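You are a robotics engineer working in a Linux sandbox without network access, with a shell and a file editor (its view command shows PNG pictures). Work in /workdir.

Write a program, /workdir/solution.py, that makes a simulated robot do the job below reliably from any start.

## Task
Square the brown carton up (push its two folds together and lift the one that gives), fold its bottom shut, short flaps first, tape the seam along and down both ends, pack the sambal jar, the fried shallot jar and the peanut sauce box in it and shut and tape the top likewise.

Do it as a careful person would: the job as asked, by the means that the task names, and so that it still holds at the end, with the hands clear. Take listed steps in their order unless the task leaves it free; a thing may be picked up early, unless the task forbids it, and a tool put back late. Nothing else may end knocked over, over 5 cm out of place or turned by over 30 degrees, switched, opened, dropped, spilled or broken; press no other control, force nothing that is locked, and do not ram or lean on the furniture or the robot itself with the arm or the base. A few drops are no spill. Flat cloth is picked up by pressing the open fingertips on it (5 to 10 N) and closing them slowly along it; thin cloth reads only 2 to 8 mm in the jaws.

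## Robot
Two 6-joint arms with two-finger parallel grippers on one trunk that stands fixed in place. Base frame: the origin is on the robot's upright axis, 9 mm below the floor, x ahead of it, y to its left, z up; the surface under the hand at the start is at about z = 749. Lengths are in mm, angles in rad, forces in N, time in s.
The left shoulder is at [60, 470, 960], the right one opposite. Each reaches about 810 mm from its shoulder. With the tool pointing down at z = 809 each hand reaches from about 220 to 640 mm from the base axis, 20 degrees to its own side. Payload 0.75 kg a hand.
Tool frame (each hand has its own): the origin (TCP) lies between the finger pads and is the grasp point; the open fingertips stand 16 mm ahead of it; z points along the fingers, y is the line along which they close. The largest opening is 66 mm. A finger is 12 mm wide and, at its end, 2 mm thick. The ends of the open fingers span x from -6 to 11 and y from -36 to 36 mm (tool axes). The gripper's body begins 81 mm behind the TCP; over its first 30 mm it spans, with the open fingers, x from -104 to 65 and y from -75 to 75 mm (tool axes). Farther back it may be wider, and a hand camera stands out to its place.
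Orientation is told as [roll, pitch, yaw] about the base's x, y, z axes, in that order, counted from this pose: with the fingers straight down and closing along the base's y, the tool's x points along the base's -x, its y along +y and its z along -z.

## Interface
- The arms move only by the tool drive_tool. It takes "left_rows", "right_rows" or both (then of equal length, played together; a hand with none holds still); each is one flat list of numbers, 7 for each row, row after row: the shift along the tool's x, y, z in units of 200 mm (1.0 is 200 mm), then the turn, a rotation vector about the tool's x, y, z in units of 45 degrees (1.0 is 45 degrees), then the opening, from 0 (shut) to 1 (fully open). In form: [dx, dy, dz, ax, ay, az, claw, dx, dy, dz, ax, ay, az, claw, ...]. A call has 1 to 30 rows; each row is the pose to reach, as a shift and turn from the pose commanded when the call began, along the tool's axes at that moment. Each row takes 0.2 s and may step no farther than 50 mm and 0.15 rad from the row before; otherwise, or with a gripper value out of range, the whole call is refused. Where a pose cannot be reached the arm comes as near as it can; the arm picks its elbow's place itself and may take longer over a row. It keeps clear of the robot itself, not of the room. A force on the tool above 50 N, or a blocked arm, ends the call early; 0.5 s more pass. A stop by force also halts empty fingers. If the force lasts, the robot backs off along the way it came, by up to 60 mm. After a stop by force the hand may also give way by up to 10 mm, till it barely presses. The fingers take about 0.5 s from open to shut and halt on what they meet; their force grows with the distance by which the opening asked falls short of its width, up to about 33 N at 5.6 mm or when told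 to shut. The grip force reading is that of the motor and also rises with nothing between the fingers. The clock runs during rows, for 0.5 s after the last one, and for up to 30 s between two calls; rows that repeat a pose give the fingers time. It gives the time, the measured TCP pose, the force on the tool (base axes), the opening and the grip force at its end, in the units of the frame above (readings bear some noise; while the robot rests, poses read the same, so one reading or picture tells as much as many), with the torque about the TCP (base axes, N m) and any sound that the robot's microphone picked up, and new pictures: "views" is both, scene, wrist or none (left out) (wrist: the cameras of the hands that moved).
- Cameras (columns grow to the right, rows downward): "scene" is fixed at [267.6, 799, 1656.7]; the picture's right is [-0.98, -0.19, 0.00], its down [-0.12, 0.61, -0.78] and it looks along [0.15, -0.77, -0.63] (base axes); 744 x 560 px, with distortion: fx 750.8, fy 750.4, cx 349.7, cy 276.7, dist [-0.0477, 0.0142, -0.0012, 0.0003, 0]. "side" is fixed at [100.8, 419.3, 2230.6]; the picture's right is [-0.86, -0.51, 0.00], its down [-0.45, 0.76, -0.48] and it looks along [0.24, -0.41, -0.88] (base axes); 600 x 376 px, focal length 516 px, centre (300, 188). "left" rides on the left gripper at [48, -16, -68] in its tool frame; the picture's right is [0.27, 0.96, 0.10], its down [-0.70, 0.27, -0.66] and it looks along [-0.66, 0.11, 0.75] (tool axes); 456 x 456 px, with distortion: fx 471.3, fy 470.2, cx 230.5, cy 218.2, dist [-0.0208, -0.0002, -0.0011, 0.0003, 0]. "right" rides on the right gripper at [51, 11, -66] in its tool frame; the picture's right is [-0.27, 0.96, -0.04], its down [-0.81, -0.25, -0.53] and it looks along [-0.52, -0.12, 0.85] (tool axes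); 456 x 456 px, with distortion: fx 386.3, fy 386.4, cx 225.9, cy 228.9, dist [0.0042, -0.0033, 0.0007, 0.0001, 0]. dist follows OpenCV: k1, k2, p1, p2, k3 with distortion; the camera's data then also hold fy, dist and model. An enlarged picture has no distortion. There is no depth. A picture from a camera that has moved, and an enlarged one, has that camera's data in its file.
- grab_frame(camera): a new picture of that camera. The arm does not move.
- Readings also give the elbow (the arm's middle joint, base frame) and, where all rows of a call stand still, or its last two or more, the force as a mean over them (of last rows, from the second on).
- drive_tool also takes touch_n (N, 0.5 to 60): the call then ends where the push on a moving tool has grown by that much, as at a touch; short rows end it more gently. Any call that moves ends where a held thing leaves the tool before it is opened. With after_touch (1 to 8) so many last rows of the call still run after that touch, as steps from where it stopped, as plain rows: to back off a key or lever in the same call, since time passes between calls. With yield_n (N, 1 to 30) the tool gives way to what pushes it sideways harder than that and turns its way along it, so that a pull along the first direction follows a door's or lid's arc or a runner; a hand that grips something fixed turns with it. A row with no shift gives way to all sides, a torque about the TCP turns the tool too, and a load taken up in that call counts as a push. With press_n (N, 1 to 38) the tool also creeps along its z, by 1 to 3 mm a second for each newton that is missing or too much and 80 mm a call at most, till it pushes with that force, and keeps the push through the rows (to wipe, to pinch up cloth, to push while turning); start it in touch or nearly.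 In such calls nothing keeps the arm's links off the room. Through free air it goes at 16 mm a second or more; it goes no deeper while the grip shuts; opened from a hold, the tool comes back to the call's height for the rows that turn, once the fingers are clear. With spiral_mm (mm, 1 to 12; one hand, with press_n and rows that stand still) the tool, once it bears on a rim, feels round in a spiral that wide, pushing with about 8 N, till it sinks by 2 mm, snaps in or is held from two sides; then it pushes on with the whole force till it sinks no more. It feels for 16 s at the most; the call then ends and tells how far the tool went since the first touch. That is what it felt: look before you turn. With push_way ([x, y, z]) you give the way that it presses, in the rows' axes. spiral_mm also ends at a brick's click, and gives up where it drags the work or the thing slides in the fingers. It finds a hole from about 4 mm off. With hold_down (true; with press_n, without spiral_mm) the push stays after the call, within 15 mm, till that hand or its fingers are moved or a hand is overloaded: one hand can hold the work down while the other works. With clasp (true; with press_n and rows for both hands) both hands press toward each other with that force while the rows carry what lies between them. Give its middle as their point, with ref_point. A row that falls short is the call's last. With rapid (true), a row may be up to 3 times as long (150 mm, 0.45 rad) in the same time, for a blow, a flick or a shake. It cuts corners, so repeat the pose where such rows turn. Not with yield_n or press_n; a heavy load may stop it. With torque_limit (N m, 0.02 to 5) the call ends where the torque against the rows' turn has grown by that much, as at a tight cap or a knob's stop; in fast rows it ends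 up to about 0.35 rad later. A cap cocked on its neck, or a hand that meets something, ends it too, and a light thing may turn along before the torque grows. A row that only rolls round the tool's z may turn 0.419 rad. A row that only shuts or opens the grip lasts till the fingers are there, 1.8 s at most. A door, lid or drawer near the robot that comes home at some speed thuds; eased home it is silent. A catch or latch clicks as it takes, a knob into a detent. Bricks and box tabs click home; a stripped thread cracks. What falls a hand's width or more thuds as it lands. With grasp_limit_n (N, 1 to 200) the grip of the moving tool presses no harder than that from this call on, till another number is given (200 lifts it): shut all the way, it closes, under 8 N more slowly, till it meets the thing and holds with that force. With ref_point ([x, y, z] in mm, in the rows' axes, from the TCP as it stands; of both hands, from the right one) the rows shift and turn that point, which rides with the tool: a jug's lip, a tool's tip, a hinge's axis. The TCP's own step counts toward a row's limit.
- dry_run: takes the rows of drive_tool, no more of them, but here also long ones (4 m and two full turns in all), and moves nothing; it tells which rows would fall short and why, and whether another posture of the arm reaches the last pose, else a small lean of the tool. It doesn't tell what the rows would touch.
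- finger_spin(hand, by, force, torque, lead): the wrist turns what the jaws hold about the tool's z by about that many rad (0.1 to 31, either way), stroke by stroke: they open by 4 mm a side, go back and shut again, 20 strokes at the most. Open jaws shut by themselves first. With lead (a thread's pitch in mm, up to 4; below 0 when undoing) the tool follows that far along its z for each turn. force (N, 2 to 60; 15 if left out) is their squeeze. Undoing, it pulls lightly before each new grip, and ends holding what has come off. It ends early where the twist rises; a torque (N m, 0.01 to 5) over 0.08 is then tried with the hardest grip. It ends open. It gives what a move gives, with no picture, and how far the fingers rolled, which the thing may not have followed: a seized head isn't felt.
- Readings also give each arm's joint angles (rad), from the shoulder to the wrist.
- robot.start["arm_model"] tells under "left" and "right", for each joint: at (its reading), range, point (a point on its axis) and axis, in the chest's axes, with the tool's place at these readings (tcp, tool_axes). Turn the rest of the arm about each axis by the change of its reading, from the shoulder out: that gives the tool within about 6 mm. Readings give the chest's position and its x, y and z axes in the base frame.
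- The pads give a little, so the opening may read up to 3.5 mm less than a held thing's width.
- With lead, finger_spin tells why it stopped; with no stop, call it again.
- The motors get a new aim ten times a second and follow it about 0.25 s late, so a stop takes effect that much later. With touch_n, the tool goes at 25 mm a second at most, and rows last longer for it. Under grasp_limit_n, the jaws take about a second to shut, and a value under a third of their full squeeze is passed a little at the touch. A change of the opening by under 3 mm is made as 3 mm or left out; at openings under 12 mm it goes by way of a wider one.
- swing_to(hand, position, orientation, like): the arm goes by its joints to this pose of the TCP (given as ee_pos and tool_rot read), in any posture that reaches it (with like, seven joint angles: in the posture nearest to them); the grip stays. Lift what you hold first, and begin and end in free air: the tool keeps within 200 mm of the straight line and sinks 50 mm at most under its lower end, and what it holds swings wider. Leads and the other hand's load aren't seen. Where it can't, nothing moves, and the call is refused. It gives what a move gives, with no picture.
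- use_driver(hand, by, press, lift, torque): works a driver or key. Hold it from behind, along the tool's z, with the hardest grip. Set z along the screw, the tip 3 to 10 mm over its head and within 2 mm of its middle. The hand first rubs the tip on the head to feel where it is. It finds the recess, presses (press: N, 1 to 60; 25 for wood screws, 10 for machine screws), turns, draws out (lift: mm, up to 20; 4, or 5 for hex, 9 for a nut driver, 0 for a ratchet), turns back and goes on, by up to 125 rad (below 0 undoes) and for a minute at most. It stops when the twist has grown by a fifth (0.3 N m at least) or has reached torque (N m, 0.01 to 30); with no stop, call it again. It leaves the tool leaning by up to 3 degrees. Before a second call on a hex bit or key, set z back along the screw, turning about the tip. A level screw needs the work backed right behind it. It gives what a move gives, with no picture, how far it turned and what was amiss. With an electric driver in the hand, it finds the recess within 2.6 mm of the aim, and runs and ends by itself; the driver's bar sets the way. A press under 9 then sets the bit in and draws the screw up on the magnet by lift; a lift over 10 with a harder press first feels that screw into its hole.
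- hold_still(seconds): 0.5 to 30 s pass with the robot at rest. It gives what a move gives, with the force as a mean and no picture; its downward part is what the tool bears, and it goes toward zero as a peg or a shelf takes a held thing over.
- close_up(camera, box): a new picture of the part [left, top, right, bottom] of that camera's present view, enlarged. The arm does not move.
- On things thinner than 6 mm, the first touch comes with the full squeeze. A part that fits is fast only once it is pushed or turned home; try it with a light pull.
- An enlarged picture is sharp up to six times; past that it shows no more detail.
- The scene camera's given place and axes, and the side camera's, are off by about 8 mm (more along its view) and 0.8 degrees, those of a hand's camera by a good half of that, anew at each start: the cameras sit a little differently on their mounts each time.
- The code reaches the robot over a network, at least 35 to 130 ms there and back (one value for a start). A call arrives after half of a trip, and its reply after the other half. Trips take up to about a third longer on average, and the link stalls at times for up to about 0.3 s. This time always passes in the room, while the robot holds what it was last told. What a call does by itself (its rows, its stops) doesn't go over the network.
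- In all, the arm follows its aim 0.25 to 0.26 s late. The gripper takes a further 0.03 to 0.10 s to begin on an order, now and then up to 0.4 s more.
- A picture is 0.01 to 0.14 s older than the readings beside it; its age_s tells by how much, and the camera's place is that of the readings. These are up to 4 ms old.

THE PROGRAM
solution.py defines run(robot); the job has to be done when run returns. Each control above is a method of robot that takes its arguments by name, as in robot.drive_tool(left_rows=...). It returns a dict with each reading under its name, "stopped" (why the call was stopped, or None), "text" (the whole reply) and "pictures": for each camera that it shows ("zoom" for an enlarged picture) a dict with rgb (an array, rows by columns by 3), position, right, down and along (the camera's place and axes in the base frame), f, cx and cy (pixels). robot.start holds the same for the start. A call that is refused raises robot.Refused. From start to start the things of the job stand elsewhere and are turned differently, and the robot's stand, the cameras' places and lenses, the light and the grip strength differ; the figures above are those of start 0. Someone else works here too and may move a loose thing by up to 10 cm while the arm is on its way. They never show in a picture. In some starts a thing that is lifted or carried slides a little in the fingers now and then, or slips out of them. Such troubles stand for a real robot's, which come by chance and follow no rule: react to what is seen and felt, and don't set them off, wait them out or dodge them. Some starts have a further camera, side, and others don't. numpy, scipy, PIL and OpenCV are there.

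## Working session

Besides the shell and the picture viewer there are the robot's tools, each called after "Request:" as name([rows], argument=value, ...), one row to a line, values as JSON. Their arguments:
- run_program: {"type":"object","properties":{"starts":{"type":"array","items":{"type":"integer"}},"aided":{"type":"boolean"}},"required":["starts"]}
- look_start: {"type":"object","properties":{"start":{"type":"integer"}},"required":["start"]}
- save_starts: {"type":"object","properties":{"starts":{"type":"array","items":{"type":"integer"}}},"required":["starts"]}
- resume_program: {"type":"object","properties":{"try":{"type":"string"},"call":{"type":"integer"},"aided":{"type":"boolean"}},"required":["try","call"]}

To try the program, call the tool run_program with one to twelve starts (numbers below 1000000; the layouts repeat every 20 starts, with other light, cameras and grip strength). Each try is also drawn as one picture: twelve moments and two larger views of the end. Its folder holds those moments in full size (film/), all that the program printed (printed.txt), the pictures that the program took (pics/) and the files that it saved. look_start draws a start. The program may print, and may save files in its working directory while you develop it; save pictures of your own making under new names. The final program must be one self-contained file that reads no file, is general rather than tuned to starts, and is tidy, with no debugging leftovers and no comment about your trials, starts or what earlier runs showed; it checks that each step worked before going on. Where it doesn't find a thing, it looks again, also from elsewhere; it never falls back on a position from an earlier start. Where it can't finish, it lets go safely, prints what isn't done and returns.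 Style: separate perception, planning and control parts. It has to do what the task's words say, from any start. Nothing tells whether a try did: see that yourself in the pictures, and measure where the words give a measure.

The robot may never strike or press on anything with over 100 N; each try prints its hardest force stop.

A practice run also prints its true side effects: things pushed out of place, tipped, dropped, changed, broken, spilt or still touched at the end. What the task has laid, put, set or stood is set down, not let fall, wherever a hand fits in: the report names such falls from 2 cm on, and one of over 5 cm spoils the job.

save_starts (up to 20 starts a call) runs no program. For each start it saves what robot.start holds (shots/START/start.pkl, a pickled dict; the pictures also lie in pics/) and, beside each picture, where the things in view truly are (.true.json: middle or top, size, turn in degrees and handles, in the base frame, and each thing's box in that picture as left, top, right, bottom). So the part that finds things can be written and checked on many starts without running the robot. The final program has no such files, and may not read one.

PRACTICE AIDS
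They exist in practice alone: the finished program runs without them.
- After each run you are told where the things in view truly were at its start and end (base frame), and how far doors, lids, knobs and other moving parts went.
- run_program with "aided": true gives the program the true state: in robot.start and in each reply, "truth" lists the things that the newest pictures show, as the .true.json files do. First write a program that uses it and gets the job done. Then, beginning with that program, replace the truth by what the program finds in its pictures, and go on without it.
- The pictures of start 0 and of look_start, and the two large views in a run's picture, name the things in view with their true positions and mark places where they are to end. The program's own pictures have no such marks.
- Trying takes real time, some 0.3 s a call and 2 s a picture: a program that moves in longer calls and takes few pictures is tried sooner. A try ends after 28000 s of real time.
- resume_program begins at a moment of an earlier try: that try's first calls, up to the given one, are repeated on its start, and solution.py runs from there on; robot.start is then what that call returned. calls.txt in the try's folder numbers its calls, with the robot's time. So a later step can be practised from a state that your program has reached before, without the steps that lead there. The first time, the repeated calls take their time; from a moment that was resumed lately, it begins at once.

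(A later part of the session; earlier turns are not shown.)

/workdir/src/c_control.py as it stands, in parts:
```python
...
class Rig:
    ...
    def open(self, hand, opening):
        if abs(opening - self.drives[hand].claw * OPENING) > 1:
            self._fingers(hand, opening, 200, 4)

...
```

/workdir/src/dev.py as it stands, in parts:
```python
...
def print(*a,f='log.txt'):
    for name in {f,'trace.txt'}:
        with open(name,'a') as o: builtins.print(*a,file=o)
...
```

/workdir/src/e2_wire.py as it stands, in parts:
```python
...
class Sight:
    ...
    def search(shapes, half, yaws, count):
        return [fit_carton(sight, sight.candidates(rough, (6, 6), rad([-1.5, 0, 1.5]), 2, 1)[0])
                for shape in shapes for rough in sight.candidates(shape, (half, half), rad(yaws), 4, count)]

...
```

```bash
cd /workdir && cat t.sh; ./t.sh 285 392 190 080_start106 | sed 's/ t0 s0//'
```

```text
#!/bin/bash
# t.sh from to [width] [run]: trace lines of the last run
R=${4:-$(ls /workdir/runs | tail -1)}
awk -v a=$1 -v b=$2 'match($0,/^\[[0-9]+\]/){n=substr($0,2,RLENGTH-2)+0; if(n>=a&&n<=b)print}' /workdir/runs/$R/trace.txt | cut -c1-${3:-170}
[285] grip_g:2693 C(410,-64,850) y-64 f(87,51,87,51) |r e(0,-1,1) p(0,0,0) o44 
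[286] grip_g:2693 C(410,-64,850) y-64 f(87,51,87,51) |r e(0,0,1) p(0,0,0) o44 
[288] grip_g:2698 C(410,-64,850) y-64 f(87,51,87,51) |r e(-1,-1,-1) p(0,0,0) o44 
[289] grip_g:2699 C(410,-64,850) y-64 f(87,51,87,51) |r e(0,-1,-1) p(0,0,0) o22 
[290] tape_s:2739 C(410,-64,850) y-64 f(87,51,87,51) |r e(0,-62,-181) p(0,0,0) o22 tw-0 F23 rigid(559,-122,-19) true(563,-131,-22) tw(-1,3) 
[291] tape_s:2739 C(410,-64,850) y-64 f(87,51,87,51) |r e(-1,0,-1) p(0,0,0) o22 tw-0 F23 rigid(455,-142,-9) true(462,-147,-5) tw(-1,3) 
[292] run_ta:2813 C(410,-64,850) y-64 f(87,51,87,51) |l e(0,1,0) p(0,0,0) o66 rigid(455,-141,-8) true(462,-147,-3) tw(-1,3) 
[295] run_ta:2816 C(410,-63,850) y-64 f(90,90,90,90) |l e(-2,1,0) p(0,0,-14) o65 rigid(455,-140,-8) true(461,-147,-5) tw(-1,3) 
[296] run_ta:2819 C(410,-63,850) y-64 f(90,90,90,90) |r e(25,-180,-5) p(0,0,0) o22 tw-0 F23 rigid(281,18,406) true(291,15,405) tw(-1,3) 
[297] run_ta:2819 C(410,-63,850) y-64 f(90,90,90,90) |r e(-1,0,-2) p(0,0,0) o22 tw0 F23 rigid(309,-14,330) true(309,-13,327) tw(-1,3) 
[299] run_ta:2819 C(410,-63,850) y-64 f(90,90,90,90) |r e(1,0,-3) p(0,0,0) o22 tw0 F23 rigid(130,3,63) true(128,6,66) tw(-1,3) 
[300] run_ta:2821 C(410,-63,850) y-64 f(90,90,90,90) |r e(1,0,-3) p(0,0,0) o22 tw0 F23 rigid(129,4,63) true(128,6,66) tw(-1,3) 
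[301] run_ta:2821 C(410,-63,850) y-64 f(90,90,90,90) |r e(0,-1,1) p(0,0,0) o22 tw0 F23 rigid(130,3,67) true(129,5,71) tw(-1,3) 
[302] run_ta:2821 C(410,-63,850) y-64 f(90,90,90,90) |r e(-1,1,0) p(0,0,0) o22 tw0 F24 rigid(129,3,66) true(129,6,68) tw(0,3) 
[303] run_ta:2821 C(410,-63,850) y-64 f(90,90,90,90) |r e(0,0,-2) p(0,0,0) o22 tw0 F23 rigid(128,3,65) true(126,6,68) tw(-1,3) 
[304] run_ta:2821 C(410,-63,850) y-64 f(90,90,90,90) |r e(0,-1,-1) p(0,0,0) o22 tw0 F22 rigid(131,3,65) true(130,7,69) tw(-1,3) 
[306] run_ta:2821 C(410,-63,850) y-64 f(90,90,90,90) |r e(0,1,0) p(0,0,0) o22 tw0 F23 rigid(130,-4,7) true(128,-1,9) tw(-1,3) 
[307] run_ta:2821 C(410,-63,850) y-64 f(90,90,90,90) |r e(1,-1,-1) p(0,0,0) o22 tw0 F23 rigid(117,-6,5) true(114,-1,7) tw(-1,3) 
[308] run_ta:2821 C(410,-63,850) y-64 f(90,90,90,90) |r e(-4,5,-2) p(-2,4,0) o22 tw-2 F23 rigid(106,-6,5) true(114,-3,7) tw(2,2) 
[309] run_ta:2821 C(410,-63,850) y-64 f(90,90,90,90) |r e(-5,7,-5) p(-2,5,0) o23 tw-5 F24 rigid(97,-8,4) true(114,-5,4) tw(5,3) 
[310] run_ta:2821 C(410,-63,850) y-64 f(90,90,90,90) |r e(-6,8,-3) p(-3,5,0) o24 tw-9 F23 rigid(84,-8,8) true(114,-5,7) tw(9,3) 
[311] run_ta:2821 C(410,-63,850) y-64 f(90,90,90,90) |r e(-7,9,-3) p(-3,6,0) o25 tw-14 F23 rigid(70,-9,11) true(115,-6,7) tw(13,3) rip
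[312] run_ta:2821 C(410,-63,850) y-64 f(90,90,90,90) |r e(-8,10,-5) p(-3,6,0) o27 tw-19 F23 rigid(53,-11,33) true(116,-6,22) tw(19,3) rip
[313] run_ta:2821 C(410,-63,850) y-64 f(90,90,90,90) |r e(-9,9,-6) p(-3,6,0) o29 tw-22 F23 rigid(41,-12,47) true(115,-8,32) tw(23,3) rip
[314] run_ta:2825 C(410,-63,850) y-64 f(90,90,90,90) |r e(3,-5,-2) p(0,0,0) o26 tw-16 F23 rigid(66,-4,55) true(113,-4,37) tw(15,2) 
[315] run_ta:2825 C(410,-63,850) y-64 f(90,90,90,90) |r e(4,-7,-1) p(0,0,0) o24 tw-9 F24 rigid(84,-3,49) true(114,-3,37) tw(9,2) 
[316] run_ta:2825 C(410,-63,850) y-64 f(90,90,90,90) |r e(4,-7,-1) p(0,0,0) o22 tw-1 F24 rigid(107,-4,43) true(114,-3,35) tw(2,2) 
[317] run_ta:2825 C(410,-63,850) y-64 f(90,90,90,90) |r e(2,-4,-2) p(0,0,0) o22 tw0 F23 rigid(134,-6,40) true(135,-1,25) tw(-1,3) 
[318] run_ta:2825 C(410,-63,850) y-64 f(90,90,90,90) |r e(2,-3,-2) p(0,0,0) o22 tw0 F24 rigid(131,-6,40) true(134,-2,25) tw(0,3) 
[319] run_ta:2825 C(410,-63,850) y-64 f(90,90,90,90) |r e(7,-8,0) p(0,0,0) o22 tw0 F23 rigid(104,-2,72) true(107,-1,57) tw(0,2) 
[320] run_ta:2825 C(410,-63,850) y-64 f(90,90,90,90) |r e(-5,4,5) p(0,0,0) o22 tw0 F23 rigid(82,-5,78) true(83,-3,62) tw(-1,2) 
[321] run_ta:2825 C(410,-63,850) y-64 f(90,90,90,90) |r e(-4,4,5) p(0,0,0) o22 tw0 F23 rigid(85,-4,78) true(82,-2,63) tw(-2,3) rip
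[322] run_ta:2825 C(410,-63,850) y-64 f(90,90,90,90) |r e(1,-2,3) p(0,0,0) o22 tw1 F23 rigid(91,-3,76) true(82,-3,62) tw(-3,2) rip
[323] run_ta:2825 C(410,-63,850) y-64 f(90,90,90,90) |r e(1,-2,3) p(0,0,0) o22 tw2 F23 rigid(92,-2,76) true(82,-2,62) tw(-4,2) 
[324] run_ta:2826 C(410,-63,850) y-64 f(90,90,90,90) |r e(2,0,15) p(0,0,0) o22 tw2 F23 rigid(96,4,76) true(83,-4,62) tw(-4,-1) rip
[325] run_ta:2826 C(410,-63,850) y-64 f(90,90,90,90) |r e(2,1,15) p(0,0,-7) o23 tw4 F23 rigid(99,4,75) true(81,-2,63) tw(-6,0) 
[326] run_ta:2826 C(410,-63,850) y-64 f(90,90,90,90) |r e(4,-1,15) p(0,0,-7) o22 tw0 F23 rigid(82,3,75) true(82,-2,62) tw(-1,0) 
[327] run_ta:2826 C(410,-63,850) y-64 f(90,90,90,90) |r e(5,-2,14) p(0,0,-8) o22 tw0 F23 rigid(72,4,75) true(73,-1,62) tw(-1,0) 
[328] run_ta:2826 C(410,-63,850) y-64 f(90,90,90,90) |r e(5,-2,14) p(0,0,-8) o22 tw0 F22 rigid(71,5,76) true(72,-1,62) tw(0,0) 
[329] run_ta:2826 C(410,-63,850) y-64 f(90,90,90,90) |r e(7,-4,14) p(0,0,-9) o22 tw0 F23 rigid(71,5,75) true(72,-2,63) tw(0,0) 
[330] run_ta:2826 C(410,-63,850) y-64 f(90,90,90,90) |r e(7,-5,14) p(0,0,-9) o22 tw0 F23 rigid(71,5,75) true(73,-1,62) tw(0,0) 
[331] run_ta:2826 C(410,-63,850) y-64 f(90,90,90,90) |r e(7,-5,14) p(0,0,-10) o22 tw0 F23 rigid(71,5,75) true(71,-3,63) tw(-1,0) 
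[332] run_ta:2826 C(410,-63,850) y-64 f(90,90,90,90) |r e(6,-5,14) p(0,0,-11) o22 tw0 F23 rigid(71,5,75) true(72,-1,62) tw(0,0) 
[333] run_ta:2826 C(410,-63,850) y-64 f(90,90,90,90) |r e(7,-6,14) p(0,0,-11) o22 tw0 F23 rigid(70,5,75) true(72,0,62) tw(0,0) 
[334] run_ta:2826 C(410,-63,850) y-64 f(90,90,90,90) |r e(7,-6,14) p(0,0,-12) o22 tw0 F23 rigid(70,5,75) true(70,-2,62) tw(0,0) 
[335] run_ta:2826 C(410,-63,850) y-64 f(90,90,90,90) |r e(3,-2,2) p(0,0,0) o22 tw0 F22 rigid(61,-4,75) true(62,-8,63) tw(-1,1) rip
[336] tape_s:2746 C(410,-63,850) y-64 f(90,90,90,90) |r e(3,-3,2) p(0,0,0) o22 tw0 F23 rigid(61,-4,75) true(62,-8,63) tw(-1,1) 
[337] tape_s:2747 C(410,-63,850) y-64 f(90,90,90,90) |r e(2,0,-9) p(0,0,0) o22 tw0 F23 rigid(58,-6,135) true(59,-8,122) tw(0,2) 
[338] tape_s:2751 C(410,-63,850) y-64 f(90,90,90,90) |r e(2,1,-5) p(0,0,0) o22 tw0 F22 rigid(111,29,228) true(122,29,218) tw(-1,1) snap
[340] tape_s:2751 C(410,-63,850) y-64 f(90,90,90,90) |r e(84,282,115) p(0,0,0) o22 tw-0 F23 rigid(122,50,384) true(120,58,394) tw(0,2) 
[341] tape_s:2751 C(410,-63,850) y-64 f(90,90,90,90) |r e(0,0,-1) p(0,0,0) o22 tw-0 F23 rigid(454,-138,-9) true(461,-137,-20) tw(0,2) 
[342] tape_s:2752 C(410,-63,850) y-64 f(90,90,90,90) |r e(57,87,52) p(0,0,0) o22 tw-0 F23 rigid(564,-122,-16) true(584,-122,-27) tw(-1,6) 
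[343] tape_s:2752 C(410,-63,850) y-64 f(90,90,90,90) |r e(2,1,1) p(0,0,0) o22 tw0 F23 rigid(702,-338,-89) true(714,-339,-90) tw(0,0) 
[344] leave_:2705 C(410,-63,850) y-64 f(90,90,90,90) |r e(2,0,1) p(0,0,0) o22 
[345] leave_:2705 C(410,-63,850) y-64 f(90,90,90,90) |r e(0,1,0) p(0,0,0) o44 
[346] leave_:2707 C(410,-63,850) y-64 f(90,90,90,90) |r e(-1,0,0) p(0,0,0) o44 
[347] back_o:2417 C(411,-64,850) y-64 f(90,90,90,90) |l e(0,0,1) p(0,0,0) o66 |r e(-1,0,0) p(0,0,0) o44 
[348] back_o:2423 C(411,-64,850) y-64 f(90,90,90,90) |l e(1,0,1) p(0,0,0) o66 
[351] C(411,-64,850) y-64 f(90,90,90,90) |l e(0,-1,0) p(0,0,0) o66 
[353] C(411,-64,850) y-64 f(90,90,90,90) |r e(0,0,0) p(0,0,0) o44 
[354] C(411,-64,850) y-64 f(90,90,90,90) |r e(0,0,1) p(0,0,0) o66 
[358] C(411,-64,850) y-64 f(90,90,90,90) |l e(1,-1,-1) p(0,0,0) o66 
[361] C(411,-64,850) y-64 f(90,90,90,90) |l e(0,0,0) p(0,0,0) o66 
[364] C(412,-64,850) y-64 f(90,90,90,90) |r e(-1,0,0) p(0,0,0) o66 
[368] grip_g:2693 C(412,-64,850) y-64 f(90,90,90,90) |r e(-1,-1,0) p(0,0,0) o44 
[369] grip_g:2693 C(412,-64,850) y-64 f(90,90,90,90) |r e(0,-1,1) p(0,0,0) o44 
[371] grip_g:2698 C(412,-64,850) y-64 f(90,90,90,90) |r e(-1,0,0) p(0,0,0) o44 
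[372] grip_g:2699 C(412,-64,850) y-64 f(90,90,90,90) |r e(-1,1,-1) p(0,0,0) o22 
[373] tape_s:2739 C(412,-64,850) y-64 f(90,90,90,90) |r e(-1,-61,-180) p(0,0,0) o22 tw-0 F23 rigid(562,-120,-20) true(567,-129,-22) tw(-1,3) 
[374] tape_s:2739 C(412,-64,850) y-64 f(90,90,90,90) |r e(-1,-1,-1) p(0,0,0) o22 tw-0 F23 rigid(458,-139,-9) true(464,-144,-6) tw(-1,2) 
[375] run_ta:2813 C(412,-64,850) y-64 f(90,90,90,90) |l e(0,-1,-1) p(0,0,0) o66 rigid(458,-139,-9) true(464,-145,-7) tw(-1,2) 
[376] run_ta:2814 C(412,-64,850) y-64 f(90,90,90,90) |l e(-1,0,1) p(0,0,0) o66 rigid(458,-139,-9) true(464,-145,-7) tw(-1,2) 
[377] run_ta:2814 C(412,-64,850) y-64 f(90,90,90,90) |l e(0,1,-1) p(0,0,0) o66 rigid(458,-139,-9) true(464,-145,-7) tw(-1,2) 
[378] run_ta:2814 C(412,-64,850) y-64 f(90,90,90,90) |l e(0,0,0) p(0,0,0) o66 rigid(458,-139,-9) true(464,-145,-7) tw(-1,2) 
[379] run_ta:2814 C(412,-64,850) y-64 f(90,90,90,90) |l e(0,-1,1) p(0,0,0) o66 rigid(458,-139,-9) true(464,-145,-7) tw(-1,2) 
[382] tape_s:2746 C(411,-64,850) y-64 f(90,90,90,90) |r e(-1,-1,-1) p(0,0,0) o22 tw-0 F23 rigid(458,-139,-9) true(464,-144,-7) tw(-1,2) 
[383] tape_s:2747 C(411,-64,850) y-64 f(90,90,90,90) |r e(-1,0,-1) p(0,0,0) o22 tw-0 F23 rigid(457,-138,61) true(465,-144,63) tw(-1,3) 
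[384] tape_s:2751 C(411,-64,850) y-64 f(90,90,90,90) |r e(-1,0,-1) p(0,0,0) o22 tw-0 F23 rigid(458,-138,-9) true(466,-144,-6) tw(-1,3) 
[385] tape_s:2752 C(411,-64,850) y-64 f(90,90,90,90) |r e(47,96,48) p(0,0,0) o22 tw-0 F23 rigid(565,-121,-21) true(570,-130,-24) tw(-1,3) 
[386] tape_s:2752 C(411,-64,850) y-64 f(90,90,90,90) |r e(0,2,0) p(0,0,0) o22 tw0 F23 rigid(713,-334,-91) true(711,-342,-90) tw(-1,0) 
[387] leave_:2705 C(411,-64,850) y-64 f(90,90,90,90) |r e(0,1,0) p(0,0,0) o22 
[388] leave_:2705 C(411,-64,850) y-64 f(90,90,90,90) |r e(0,1,0) p(0,0,0) o44 
[389] leave_:2707 C(411,-64,850) y-64 f(90,90,90,90) |r e(0,1,0) p(0,0,0) o44 
[390] back_o:2417 C(411,-64,850) y-64 f(90,90,90,90) |l e(1,-1,1) p(0,0,0) o66 |r e(0,1,0) p(0,0,0) o44 
```

```bash
cd /workdir && cat > tmp/tw.py <<'E'
import re,sys,glob,numpy as np
for R in sorted(sum((glob.glob(f'/workdir/runs/{p}*') for p in sys.argv[1:]),[])):
    try: L=open(R+'/trace.txt').read().split('\n')
    except: continue
    seg=[];cur=[]
    for l in L:
        if 'run_ta' in l and '|r' in l and 'true' in l:
            m=re.search(r'^\[(\d+)\] run_ta:(\d+).*\|r e\((.*?)\) p\((.*?)\) o(\d+) tw(-?\d+) F(\d+) rigid\((.*?)\) true\((.*?)\)',l)
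            if m: cur.append((int(m[1]),int(m[2]),eval(m[3]),eval(m[4]),int(m[6]),int(m[7]),np.array(eval(m[8])),np.array(eval(m[9])),'rip' in l))
        elif 'leave_' in l and cur: seg.append(cur);cur=[]
    o=[]
    for s in seg:
        w=[x for x in s if abs(x[3][1])>=3 and x[7][0]>100]; t=[x for x in s if x[3][2]<-5]; w2=[x for x in s if abs(x[3][1])>=3 and x[7][0]<-100]
        if not w: continue
        pre=[x for x in s if x[0]<w[0][0]][-2]; post=[x for x in s if x[0]>w[-1][0] and abs(x[4])<2][:1]
        o.append(f"F{w[0][5]} n{next((i for i,x in enumerate(w) if x[8]),'-')} tw{min(x[4] for x in w)} dz{(post[0][7]-post[0][6]-pre[7]+pre[6])[2] if post else '?'} ez{t[0][2][2] if t else '?'} tw2:{max(x[4] for x in w2) if w2 else '?'}")
    print(R.split('/')[-1],' | '.join(o))
E
python3 tmp/tw.py 080 075 070 072
```

```text
070_start13 F33 n0 tw0 dz-1 ez-1 tw2:1 | F33 n0 tw-2 dz-2 ez0 tw2:2 | F33 n0 tw-2 dz-2 ez1 tw2:2
070_start17 F33 n0 tw-1 dz-2 ez1 tw2:1
070_start18 F32 n0 tw0 dz-1 ez0 tw2:0 | F32 n0 tw0 dz0 ez0 tw2:0
070_start19 F33 n0 tw0 dz0 ez0 tw2:0 | F33 n0 tw0 dz0 ez1 tw2:0
070_start20 F33 n0 tw-3 dz-1 ez1 tw2:4 | F33 n0 tw-3 dz-2 ez1 tw2:4
070_start27 F26 n0 tw-5 dz-3 ez3 tw2:14
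070_start31 F24 n0 tw-4 dz0 ez2 tw2:16
070_start32 F29 n0 tw-4 dz-2 ez2 tw2:4 | F29 n0 tw-1 dz-1 ez0 tw2:3
070_start4 F33 n0 tw-4 dz-1 ez0 tw2:21
070_start6 F33 n0 tw-2 dz0 ez1 tw2:0 | F32 n0 tw-1 dz-2 ez1 tw2:4 | F33 n0 tw-3 dz-2 ez2 tw2:0
072_start44 
072_start49 
072_start6 
075_start100 
075_start101 
075_start102 F23 n2 tw-18 dz-8 ez8 tw2:23
075_start103 
075_start105 
075_start106 F23 n- tw-21 dz? ez? tw2:? | F23 n2 tw-19 dz-7 ez7 tw2:22 | F23 n2 tw-18 dz-7 ez6 tw2:23
075_start108 F33 n0 tw-1 dz0 ez1 tw2:3 | F33 n0 tw0 dz-1 ez-26 tw2:? | F32 n0 tw-2 dz-1 ez-28 tw2:? | F34 n0 tw-2 dz-3 ez-27 tw2:? | F33 n0 tw-1 dz-1 ez-30 tw2:?
075_start110 F32 n0 tw-2 dz-1 ez1 tw2:2 | F33 n0 tw-2 dz0 ez1 tw2:2
075_start112 F33 n0 tw0 dz0 ez1 tw2:2 | F33 n9 tw-22 dz-4 ez0 tw2:3
075_start113 F33 n0 tw-2 dz-1 ez-1 tw2:1 | F33 n0 tw-3 dz-2 ez-1 tw2:1
075_start114 F33 n0 tw0 dz-1 ez1 tw2:0 | F33 n0 tw0 dz0 ez1 tw2:0
075_start117 F33 n0 tw-1 dz-1 ez0 tw2:2 | F33 n0 tw0 dz0 ez0 tw2:2
080_start100 F29 n0 tw-7 dz-3 ez2 tw2:15 | F29 n0 tw-6 dz-2 ez2 tw2:15
080_start101 F23 n1 tw-6 dz-2 ez2 tw2:15 | F23 n1 tw-6 dz-3 ez2 tw2:18
080_start102 F22 n2 tw-19 dz-9 ez6 tw2:22 | F22 n2 tw-18 dz-9 ez6 tw2:22
080_start103 F24 n2 tw-18 dz-9 ez7 tw2:20 | F24 n2 tw-21 dz-8 ez8 tw2:22
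080_start105 F30 n0 tw-5 dz-2 ez0 tw2:5 | F30 n0 tw-3 dz-1 ez-1 tw2:5
080_start106 F23 n3 tw-22 dz-10 ez15 tw2:? | F23 n2 tw-23 dz-12 ez14 tw2:?
080_start108 F33 n0 tw-2 dz0 ez0 tw2:3 | F33 n0 tw-2 dz-2 ez1 tw2:3
080_start110 F32 n0 tw-4 dz-4 ez1 tw2:0 | F33 n0 tw-2 dz-1 ez0 tw2:2
080_start115 F20 n1 tw-10 dz-5 ez3 tw2:18 | F20 n1 tw-8 dz-4 ez3 tw2:19
080_start116 F30 n0 tw-1 dz-1 ez2 tw2:1 | F30 n0 tw-1 dz0 ez2 tw2:1
080_start117 F33 n0 tw-1 dz1 ez0 tw2:1 | F33 n0 tw-1 dz-1 ez0 tw2:2
080_start118 F33 n0 tw-2 dz-1 ez0 tw2:5 | F33 n0 tw-1 dz-2 ez0 tw2:7
```

```bash
cd /workdir && cat src/c_control.py
```

```text
# ======================================================================================
# Control
# ======================================================================================

class Stopped(Trouble):
    """The robot ended a move by itself."""


@dataclass
class Drive:
    """What one arm has been told."""
    goal: np.ndarray                 # the joint readings wished for
    sent: np.ndarray                 # the pose last commanded
    claw: float = 1.
    way: np.ndarray = field(default_factory=lambda: np.zeros(6))     # each joint's last direction
    trim: np.ndarray = field(default_factory=lambda: np.zeros(6))    # learned from its lag
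    push: np.ndarray = field(default_factory=lambda: np.zeros(3))    # force, in N
    point: tuple = (0, 0, FINGERTIP)                                 # where on the tool it acts
    load: tuple = (0., (0, 0, 0))
    held: np.ndarray = None          # spheres that cover what it holds, in the tool's frame
    width: float = 0.                # of what it holds
    twist: float = 0.


class Rig:
    """Drives both arms along joint paths, making up for their friction and sag."""

    ROW_TIME, MAX_ROWS = .2, 30
    PRY = (0, 3.5, 6.5, 12), rad([0, 14, 21, 28])      # how far the fingers part as a bar turns between them

    def __init__(self, robot):
        self.robot = robot
        self.reading, self.sounds = robot.start, ""
        self.arms = {h: Arm(h, robot.start) for h in HANDS}
        self.drives = {h: Drive(self.joints(h), self.arms[h].read_pose(self.reading), self.opening(h) / OPENING)
                       for h in HANDS}

    def joints(self, hand):
        return self.arms[hand].read_joints(self.reading)

    def tool(self, hand):
        return self.arms[hand].tool(self.joints(hand))

    def tips(self, hand):
        return apply(self.tool(hand), FINGERTIP * UP)

    def goal(self, hand):
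        return self.arms[hand].tool(self.drives[hand].goal)

    def lag(self, hand):
        """How far the tool is from where it is wished."""
        return self.tips(hand) - apply(self.goal(hand), FINGERTIP * UP)

    def opening(self, hand):
        return float(np.clip(self.reading[hand + "_opening"], 0, OPENING))

    def wait(self, seconds):
        self.reading = self.robot.hold_still(seconds=seconds)

    def _command(self, hand, q):
        """The pose to command so that the joints come to read q."""
        arm, drive = self.arms[hand], self.drives[hand]
        step = q - drive.goal
        drive.way = np.clip(drive.way + step / .002, -1, 1)
        drive.trim = drive.trim * np.exp(-np.abs(step).max() / .6)
        drive.goal = q
        torque = arm.weight_torque(q, drive.load)
        ahead = drive.way * (arm.FRICTION + arm.LOAD_FRICTION * np.abs(torque)) - arm.SAG * torque + drive.trim
        if drive.push.any():
            ahead += arm.levers(q, drive.point) @ drive.push / arm.STIFFNESS
        return arm.tool(np.clip(q + ahead, arm.low + .003, arm.high - .003), ideal=True)

    def _send(self, rows, **options):
        """Play rows of (pose, claw) for each hand, splitting steps and calls that are too long."""
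        played = {h: [(self.drives[h].sent, None)] for h in rows}
        for row in zip(*rows.values()):
            last = [played[h][-1][0] for h in rows]
            parts = 1 + int(max(max(np.divide(gap(a, b), (48, .145))) for a, (b, _) in zip(last, row)))
            for hand, a, (b, claw) in zip(rows, last, row):
                played[hand] += [(blend(a, b, (i + 1) / parts), claw) for i in range(parts)]
        count = len(next(iter(played.values()))) - 1
        for chunk in np.array_split(np.arange(1, count + 1), -(-count // self.MAX_ROWS)):
            arguments = {}
            for hand in rows:
                back, flat = inv(self.drives[hand].sent), []
                for pose, claw in (played[hand][i] for i in chunk):
                    step = back @ pose
                    flat += [*(step[:3, 3] / 200), *(logm(step[:3, :3]) / rad(45)), claw]
                    self.drives[hand].sent, self.drives[hand].claw = pose, claw
                arguments[hand + "_rows"] = [float(v) for v in flat]
            self.reading = self.robot.drive_tool(**arguments, **options)
            self.sounds += str(self.reading.get("heard") or "")
            short = [line for line in self.reading["text"].splitlines() if "out of reach" in line]
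            if self.reading["stopped"] or short:
                for hand in rows:
                    self.restart(hand, known=bool(self.reading["stopped"]))
                raise Stopped(self.reading["stopped"] or short[0])

    def restart(self, hand, known=False):
        """Go on from where an arm has come to rest; unless its commanded pose is known to be that, command it anew."""
        arm, drive = self.arms[hand], self.drives[hand]
        drive.goal, drive.sent = self.joints(hand), arm.read_pose(self.reading)
        drive.way, drive.trim, drive.push = np.zeros(6), np.zeros(6), np.zeros(3)
        if not known:
            self.swing(hand, drive.goal)

    def swing(self, hand, q):
        """Take an arm by its joints to a posture close by; tells whether the robot did."""
        drive = self.drives[hand]
        before, pose = drive.goal, self._command(hand, q)
        try:
            self.reading = self.robot.swing_to(
                hand=hand, position=pose[:3, 3].tolist(), like=np.insert(q * self.arms[hand].sign, 2, 0).tolist(),
                orientation=Rotation.from_matrix(pose[:3, :3] @ TOOL_DOWN).as_euler("xyz").tolist())
        except self.robot.Refused:
            drive.goal = before
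            return False
        drive.sent = pose
        if self.reading["stopped"]:
            self.restart(hand, known=True)
            raise Stopped(self.reading["stopped"])
        return True

    def traverse(self, hand, path, speed):
        """Follow a joint path through free air. Rows cannot take the wrist through straight, so there it swings."""
        bent = np.flatnonzero(np.abs(path[:, 4]) > .16)
        bent = np.unique(np.r_[0, bent, len(path) - 1])
        first = 0
        for a, b in itertools.pairwise(bent):
            if b > a + 1 or path[a, 4] * path[b, 4] < 0:
                if a > first:
                    self.play({hand: path[first:a + 1]}, speed)
                first = b if self.swing(hand, path[b]) else a
        if first < len(path) - 1:
            self.play({hand: path[first:]}, speed)

    def play(self, paths, speed=150., push=None, opening=None, **options):
        """Move along joint paths (of equal length if both hands move), starting and ending gently.

        On the way, the force with which a hand pushes changes to the one given for it in push,
        and the fingers go to the opening, if one is given.
        """
        effort = 0
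        for hand, path in paths.items():
            poses = self.arms[hand].tool(path)
            distance, angle = gap(poses[:-1], poses[1:])
            turn = np.maximum(angle, .6 * np.abs(np.diff(path, axis=0)).max(1))
            effort = np.maximum(effort, np.maximum(distance / speed, turn / min(.65, speed / 180)))
        clock = np.r_[0, np.cumsum(effort + 1e-6)]
        forces = {h: (self.drives[h].push, (push or {}).get(h, self.drives[h].push)) for h in paths}
        count = int(np.ceil(max(clock[-1] / self.ROW_TIME, *(norm(b - a) / 4 for a, b in forces.values())))) + 2
        pace = np.minimum(np.minimum(np.arange(1, count + 1), np.arange(count, 0, -1)), 3)
        times = np.cumsum(pace) / pace.sum() * clock[-1]
        rows = {h: [] for h in paths}
        for hand, path in paths.items():
            samples = np.array([np.interp(times, clock, column) for column in np.transpose(path)]).T
            drive = self.drives[hand]
            claws = np.interp(times, clock[[0, -1]], (drive.claw, drive.claw if opening is None else opening / OPENING))
            for q, drive.push, claw in zip(samples, np.linspace(*forces[hand], count + 1)[1:], claws):
                rows[hand].append((self._command(hand, q), claw))
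        self._send(rows, **options)

    def lines(self, ways):
        """Joint paths of equal length that take each hand straight through its poses."""
        legs = {h: [self.drives[h].goal[None]] for h in ways}
        for poses in zip(*ways.values(), strict=True):
            found = [self.arms[h].follow(legs[h][-1][-1], [pose]) for h, pose in zip(ways, poses)]
            for hand, path in zip(ways, found):
                require(path is not None, f"a way of the {hand} hand is out of its reach", OutOfReach)
            share = np.linspace(0, 1, max(map(len, found)))[1:]
            for hand, path in zip(ways, found):
                legs[hand].append(np.array([np.interp(share, np.linspace(0, 1, len(path)), c) for c in path.T]).T)
        return {h: np.concatenate(leg) for h, leg in legs.items()}

    def move(self, ways, speed=100., settle=False, **options):
        """Take each hand straight to a pose, or through a list of poses."""
        self.play(self.lines({h: w if isinstance(w, list) else [w] for h, w in ways.items()}), speed, **options)
        if settle:
            self.settle(*ways)

    def move_by(self, hand, step, speed=100., **options):
        self.move({hand: shift(step) @ self.goal(hand)}, speed, **options)

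    def press(self, forces):
        """Change the force with which hands push, where they are."""
        self.play({h: np.array([self.drives[h].goal] * 2) for h in forces}, push=forces)

    def settle(self, *hands, within=1.2):
        """In free air, work off what the joints still lag."""
        for _ in range(4):
            rows = {}
            for hand in hands:
                drive = self.drives[hand]
                distance, angle = gap(self.tool(hand), self.goal(hand))
                if max(distance, 150 * angle) > within:
                    lag = drive.goal - self.joints(hand)
                    off = np.abs(lag) > .0012
                    drive.trim = np.clip(drive.trim + .85 * lag * off, -.05, .05)
                    drive.way = np.where(off, np.sign(lag), drive.way)
                    rows[hand] = [(self._command(hand, drive.goal), drive.claw)] * 2
            if not rows:
                return
            self._send(rows)

    def relax(self, *hands):
        self.press({hand: np.zeros(3) for hand in hands})

    def _fingers(self, hand, opening, force, rows):
        self._send({hand: [(self.drives[hand].sent, opening / OPENING)] * rows}, grasp_limit_n=force)

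    def open(self, hand, opening):
        if abs(opening - self.drives[hand].claw * OPENING) > 1:
            self._fingers(hand, opening, 200, 4)

    def grip(self, hand, force=200):
        """Shut the fingers with at most a force; gives the width of what they hold."""
        self._fingers(hand, 0, force, 8)
        return self.opening(hand)

    def take(self, hand, spheres, mass, balance, point):
        """From now on a hand bears a thing: its spheres, mass, centre of mass and the point at which it pushes."""
        drive, back = self.drives[hand], inv(self.goal(hand))
        drive.held = np.c_[apply(back, spheres[:, :3]), spheres[:, 3]]
        drive.load, drive.point, drive.width = (mass, apply(back, balance)), apply(back, point), self.opening(hand)

    def holds(self, hand):
        return self.drives[hand].held is not None and self.opening(hand) > self.drives[hand].width - 8

    def twist(self, hand):
        """How far a held thing has given way about the tool's z, as told by how far it pries the fingers apart."""
        drive, R = self.drives[hand], self.tool(hand)[:3, :3]
        mass, balance = drive.load
        pushed, weighed = np.cross(drive.point, -drive.push @ R)[2], np.cross(balance, -9.81 * mass * UP @ R)[2]
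        way = pushed if abs(pushed) > 300 else drive.twist if abs(drive.twist) > .04 else pushed + weighed
        drive.twist = np.sign(way) * np.interp(self.opening(hand) - drive.width, *self.PRY)
        return drive.twist

    def release(self, hand, opening):
        drive = self.drives[hand]
        drive.held, drive.load, drive.point = None, Drive.load, Drive.point
        self.relax(hand)
        self.open(hand, opening)
```

```bash
cd /workdir && awk -F'[][]' '$2>=345' runs/080_start106/see.txt | cut -c1-150; cat src/h2_eyes.py
```

```text
  [357] find_carton lrci list 0.58 ['e(-2,1,0) y0 s0 f(-5,-17,-1,1)'] 7s
  [360] find_box li ndar 0.90 ['(-4,1)'] 0s
  [363] find_jars li ndar 0.90 ['(-5,0)', '(-4,1)'] 1s
  [367] find_gun rci ndar 0.90 ['(2,-1)'] 0s
  [370] find_near r Gun 0.87 ['(2,-2)'] 0s
  [381] find_near li Cart 0.41 ['NONE'] 0s
  [399] find_carton lrci list 0.59 ['e(-1,0,0) y0 s0 f(-14,1,-5,1)'] 7s
  [402] find_box li ndar 0.90 ['(-4,1)'] 0s
  [405] find_jars li ndar 0.90 ['(-5,0)', '(-3,1)'] 1s
  [409] find_gun rci ndar 0.91 ['(2,-1)'] 0s
  [412] find_near r Gun 0.87 ['(3,-2)'] 0s
  [423] find_near li Cart 0.48 ['e(-2,0,0) y0 s0 f(-14,1,-5,1)'] 0s
  [433] roller [ 1.  0. -9.] (-2,-1,-6)
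  [483] find_carton lrci list 0.53 ['e(-2,0,0) y0 s-0 f(-7,-17,-6,1)'] 7s
  [486] find_box li ndar 0.90 ['(-5,1)'] 0s
  [489] find_jars li ndar 0.90 ['(-5,0)', '(-4,1)'] 1s
  [493] find_gun rci ndar 0.91 ['(3,-1)'] 0s
  [497] find_near r Gun 0.86 ['(3,-2)'] 0s
  [504] find_near li Cart 0.38 ['NONE'] 0s
  [512] roller [ 0.  0. -8.] (-3,-2,-4)
  [530] find_carton lrci list 0.51 ['e(-2,1,0) y0 s-0 f(-7,-20,-6,1)'] 7s
  [533] find_box li ndar 0.92 ['(-4,1)'] 0s
  [536] find_jars li ndar 0.92 ['(-4,0)', '(-4,1)'] 1s
  [540] find_gun rci ndar 0.22 ['NONE'] 0s
  [554] find_gun rci ndar 0.90 ['(1,0)'] 0s
  [558] find_near r Gun 0.88 ['(2,0)'] 0s
  [565] find_near li Cart 0.37 ['NONE'] 0s
  [583] find_carton lrci list 0.54 ['e(-2,0,0) y0 s0 f(-14,-4,-7,1)'] 7s
  [586] find_box li ndar 0.90 ['(-4,1)'] 0s
  [589] find_jars li ndar 0.90 ['(-5,0)', '(-4,1)'] 1s
  [593] find_gun rci ndar 0.90 ['(1,0)'] 0s
  [600] find_near r Gun 0.87 ['(2,0)'] 0s
  [607] find_near li Cart 0.49 ['e(-2,0,0) y0 s0 f(-14,-4,-7,1)'] 0s
  [616] roller None (-12,2,-50)
  [618] roller None (-11,1,-48)
  [640] find_carton lrci list 0.53 ['e(-1,-1,0) y0 s-0 f(-4,-18,-6,1)'] 6s
  [643] find_box li ndar 0.90 ['(-4,1)'] 0s
  [646] find_jars li ndar 0.90 ['(-4,0)', '(-3,1)'] 1s
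  [650] find_gun rci ndar 0.90 ['(1,0)'] 0s

# ======================================================================================
# Control: looking
# ======================================================================================

class Eyes:
    """Takes the cameras to where they see the things, and keeps the scene up to date."""

    def __init__(self, rig):
        self.rig, self.cameras, self.scene = rig, Cameras(rig, rig.robot.start), Scene(TABLE_HEIGHT, UNSURVEYED)
        self.last_carton, self.doubted = None, {}

    def rest(self, *hands):
        for hand in hands:
            travel(self.rig, hand, self.rig.arms[hand].joints(REST[hand]), self.scene.boxes())

    def _space(self, hand):
        return Space(self.rig, hand, self.scene.boxes(), opening=OPENING)

    def _view_from(self, hand, posture):
        """A list with the hand's view from a posture; empty if it does not get there."""
        try:
            travel(self.rig, hand, posture, self.scene.boxes())
        except Trouble:
            return []
        self.rig.open(hand, OPENING)
        return [self.cameras.take(hand)]

    def _look(self, hand, target, ray, distance):
        posture = viewpoint(self.cameras, self._space(hand), target, ray, distance)
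        return [] if posture is None else self._view_from(hand, posture)

    def _overview(self, target, radius):
        """Enlarged views from those fixed cameras that see a point."""
        return [self.cameras.enlarge(name, target, radius) for name in self.cameras.wide if self.cameras.would_show(name, target)]

    def _search(self, name, hand, place, find, views=()):
        """What a function finds in some views. While it finds nothing, a hand looks at a place from ever other sides."""
        outward = heading(place - self.rig.arms[hand].shoulder)
        found, looks = find(views) if views else None, []
        for turn, tilt, distance in ((0, 10, 480), (50, 35, 520), (-50, 35, 520), (0, 45, 600)):
            if found is None:
                looks += self._look(hand, place, lean(along(outward + rad(turn)), rad(tilt)), distance)
                views = looks[-2:] if len(looks) > 2 else looks[-1:] + self._overview(place, 260)
                found = find(views) if views else None
        require(found is not None, f"the {name} is not to be seen")
        return found

    # ---- At the start

    def _views_round(self, pose, seed):
        """Views of the flat carton by both hands from all round, and by the fixed cameras whenever the arms hide less of it."""
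        rig, cameras, middle = self.rig, self.cameras, pose[:3, 3]
        views, most = [], dict.fromkeys(cameras.wide, .4)
        for hand in HANDS:
            for posture in most_varied(viewpoints(cameras, self._space(hand), middle, seed), 7 + seed, rig.drives[hand].goal):
                views += self._view_from(hand, posture)
                for name in most:
                    share = cameras.would_show(name, apply(pose, BLANK.points), 12).mean()
                    if share > most[name] + .2:
                        views, most[name] = views + [cameras.enlarge(name, middle, 260)], share
            self.rest(hand)
        return views

    def calibrate(self):
        """Look at the flat carton till the cameras agree on it, and give those views. A fixed camera that does not is left unused."""
        cameras, scene = self.cameras, self.scene

        def find(views):
            return next((pose for pose in (find_blank(view, scene.table) for view in views) if pose is not None), None)

        for seed in range(4):
            self.rest(*HANDS)
            place = station(SQUARING, scene.table)[:3, 3] - 150 * Y
            pose = self._search("carton", "right", place, find, [cameras.take(name) for name in cameras.wide])
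            self.rest("right")
            before, views, after = self._overview(pose[:3, 3], 260), self._views_round(pose, seed), self._overview(pose[:3, 3], 260)
            pose, good = calibrate(cameras, before + views + after, pose)
            count = collections.Counter(view.camera for view in good)
            unmoved = all((first in good) == (last in good) for first, last in zip(before, after))
            if unmoved and all(count[hand] >= 5 for hand in HANDS):
                cameras.keep(count)
                scene.table, scene.carton = pose[2, 3], Carton.lying(pose @ shift(-Blank.OFFSET * X), Blank.SKEW)
                self.last_carton = copy.deepcopy(scene.carton)
                return good
        raise Trouble("the cameras do not agree on the flat carton")

    def survey(self):
        """Find the things, the table's edges and what else stands on it."""
        scene, around = self.scene, self.calibrate()
        views = [self.cameras.take(name) for name in self.cameras.wide]
        for hand in HANDS:
            for x, y, toward in SURVEY[hand]:
                views += self._look(hand, vec(x, y, scene.table), lean(along(rad(toward)), rad(18)), 540)
            self.rest(hand)
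        self.find_goods(views)
        self.find_gun(views)
        things = [scene.carton.base(scene.table), scene.gun.pose, *(good.pose for good in scene.goods.values())]
        scene.corner = find_table_corner(views, np.array(things)[:, :3, 3])
        known = [scene.carton.bounds(), *scene.gun.boxes(), *(good.box() for good in scene.goods.values())]
        scene.fixtures = find_fixtures(views + around, scene.corner, known)

    # ---- Finding things anew

    def _last_place(self, names):
        known = [self.scene.goods[name].pose[:3, 3] for name in names if name in self.scene.goods]
        return np.mean(known, 0) if known else vec(*GOODS_AREA[0], self.scene.table)

    def find_goods(self, views=()):
        """Find the goods that are not packed yet."""
        if BOX not in self.scene.packed:
            self.find_box(views)
        jars = [name for name in JARS if name not in self.scene.packed]
        if jars:
            self.find_jars(jars, views)

    def find_jars(self, names, views):
        scene = self.scene
        others = [good.box() for good in scene.goods.values() if good.name not in names]

        def find(views):
            for fallen in (False, True):
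                jars = [jar for jar in find_jars(views, vec(*GOODS_AREA[0], scene.table), GOODS_AREA[1], fallen)
                        if all(box.distance(jar.box().pose[:3, 3]) > 10 for box in others)]
                if len(jars) >= len(names):
                    return sorted(sorted(jars, key=scene.carton.contains)[:len(names)], key=lambda jar: -redness(views, jar))
            return None

        for name, jar in zip(names, self._search(" or the ".join(names), "left", self._last_place(names), find, views)):
            scene.goods[name] = replace(jar, name=name)

    def find_box(self, views=()):
        find = functools.partial(find_box, place=vec(*GOODS_AREA[0], self.scene.table), half=GOODS_AREA[1])
        self.scene.goods[BOX] = self._search(BOX, "left", self._last_place([BOX]), find, views)

    def find_packed(self, name):
        """Find a good in the carton, where it was set down."""
        good, others = self.scene.goods[name], self.scene.boxes("table", name)
        self.scene.goods[name] = self._search(
            name, "left", good.pose[:3, 3], lambda views: find_near(Sight(views, good.pose[:3, 3], others), good))

    def find_gun(self, views=()):
        scene = self.scene
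        place = vec(*(scene.gun.pose[:2, 3] if scene.gun else GUN_AREA[0]), scene.table)

        def find(views):
            return find_gun(views, place, GUN_AREA[1]) or find_fallen_gun(views, place, (250, 250))

        scene.gun = self._search("tape gun", "right", place, find, views)

    def find_carton(self):
        """Find the carton and its shape: as it is meant to be now, or as it was last seen."""
        scene = self.scene
        middle = scene.carton.bounds().pose[:3, 3]
        for turn, tilt, distance in ((72, 42, 430), (45, 30, 520), (95, 25, 480)):
            views = [view for hand in HANDS
                     for view in self._look(hand, middle, lean(along(END[hand] * rad(turn)), rad(tilt)), distance)]
            views += self._overview(middle, 230)
            carton = views and find_carton(views, [scene.carton, self.last_carton], scene.boxes("table", "carton"))
            if carton:
                scene.carton, self.last_carton = carton, copy.deepcopy(carton)
                return
        raise Trouble("the carton is not to be seen")

    def review(self):
        self.find_carton()
        self.find_goods()
        self.find_gun()

    # ---- A last look from close by, before a hand takes hold

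    def _confirm(self, name, thing, views):
        """A thing as some views have it. One that they miss is doubted, unless it has since been found in the same place."""
        found = find_near(Sight(views, thing.pose[:3, 3]), thing)
        if found is None and (name not in self.doubted or gap(self.doubted[name], thing.pose)[0] > 8):
            self.doubted[name] = thing.pose
            raise Trouble(f"the {name} is not where it was")
        return found or thing

    def check_good(self, name, hand):
        self.scene.goods[name] = self._confirm(name, self.scene.goods[name], [self.cameras.take(hand)])
        return self.scene.goods[name]

    def check_gun(self):
        self.scene.gun = self._confirm("tape gun", self.scene.gun, [self.cameras.take("right")])
        return self.scene.gun

    def check_carton(self, *hands):
        carton = self.scene.carton
        self._confirm("carton", carton, [*map(self.cameras.take, hands), *self._overview(carton.pose[:3, 3], 230)])

    def check_hold(self):
        """The right hand's pose on the gun that hangs from it, as the left hand sees the roller."""
        view, gun = self.cameras.take("left"), Gun(self.rig.tool("right") @ inv(Gun.GRASP))
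        off = find_roller(view, gun)
        require(off is not None and abs(self.rig.twist("right")) < rad(4), "the gun hangs askew in the fingers")
        tipped = about(Gun.GRASP[:3, 3], np.clip(-off[2] / norm(Gun.ROLLER - Gun.GRASP[:3, 3]), -.1, .1) * Y)
        return inv(shift(Gun.ROLLER + off - apply(tipped, Gun.ROLLER)) @ tipped) @ Gun.GRASP

    def check_tape(self):
        """Whether tape is seen all along the upper seam and down both ends."""
        carton = self.scene.carton
        middle, length = carton.pose[:3, 3], carton.pose[:3, 0]
        views = [view for hand in HANDS for view in self._look(hand, middle, lean(-END[hand] * length, rad(45)), 420)]
        return np.min(tape_contrast(views + self._overview(middle, 230), carton)) > .14
```

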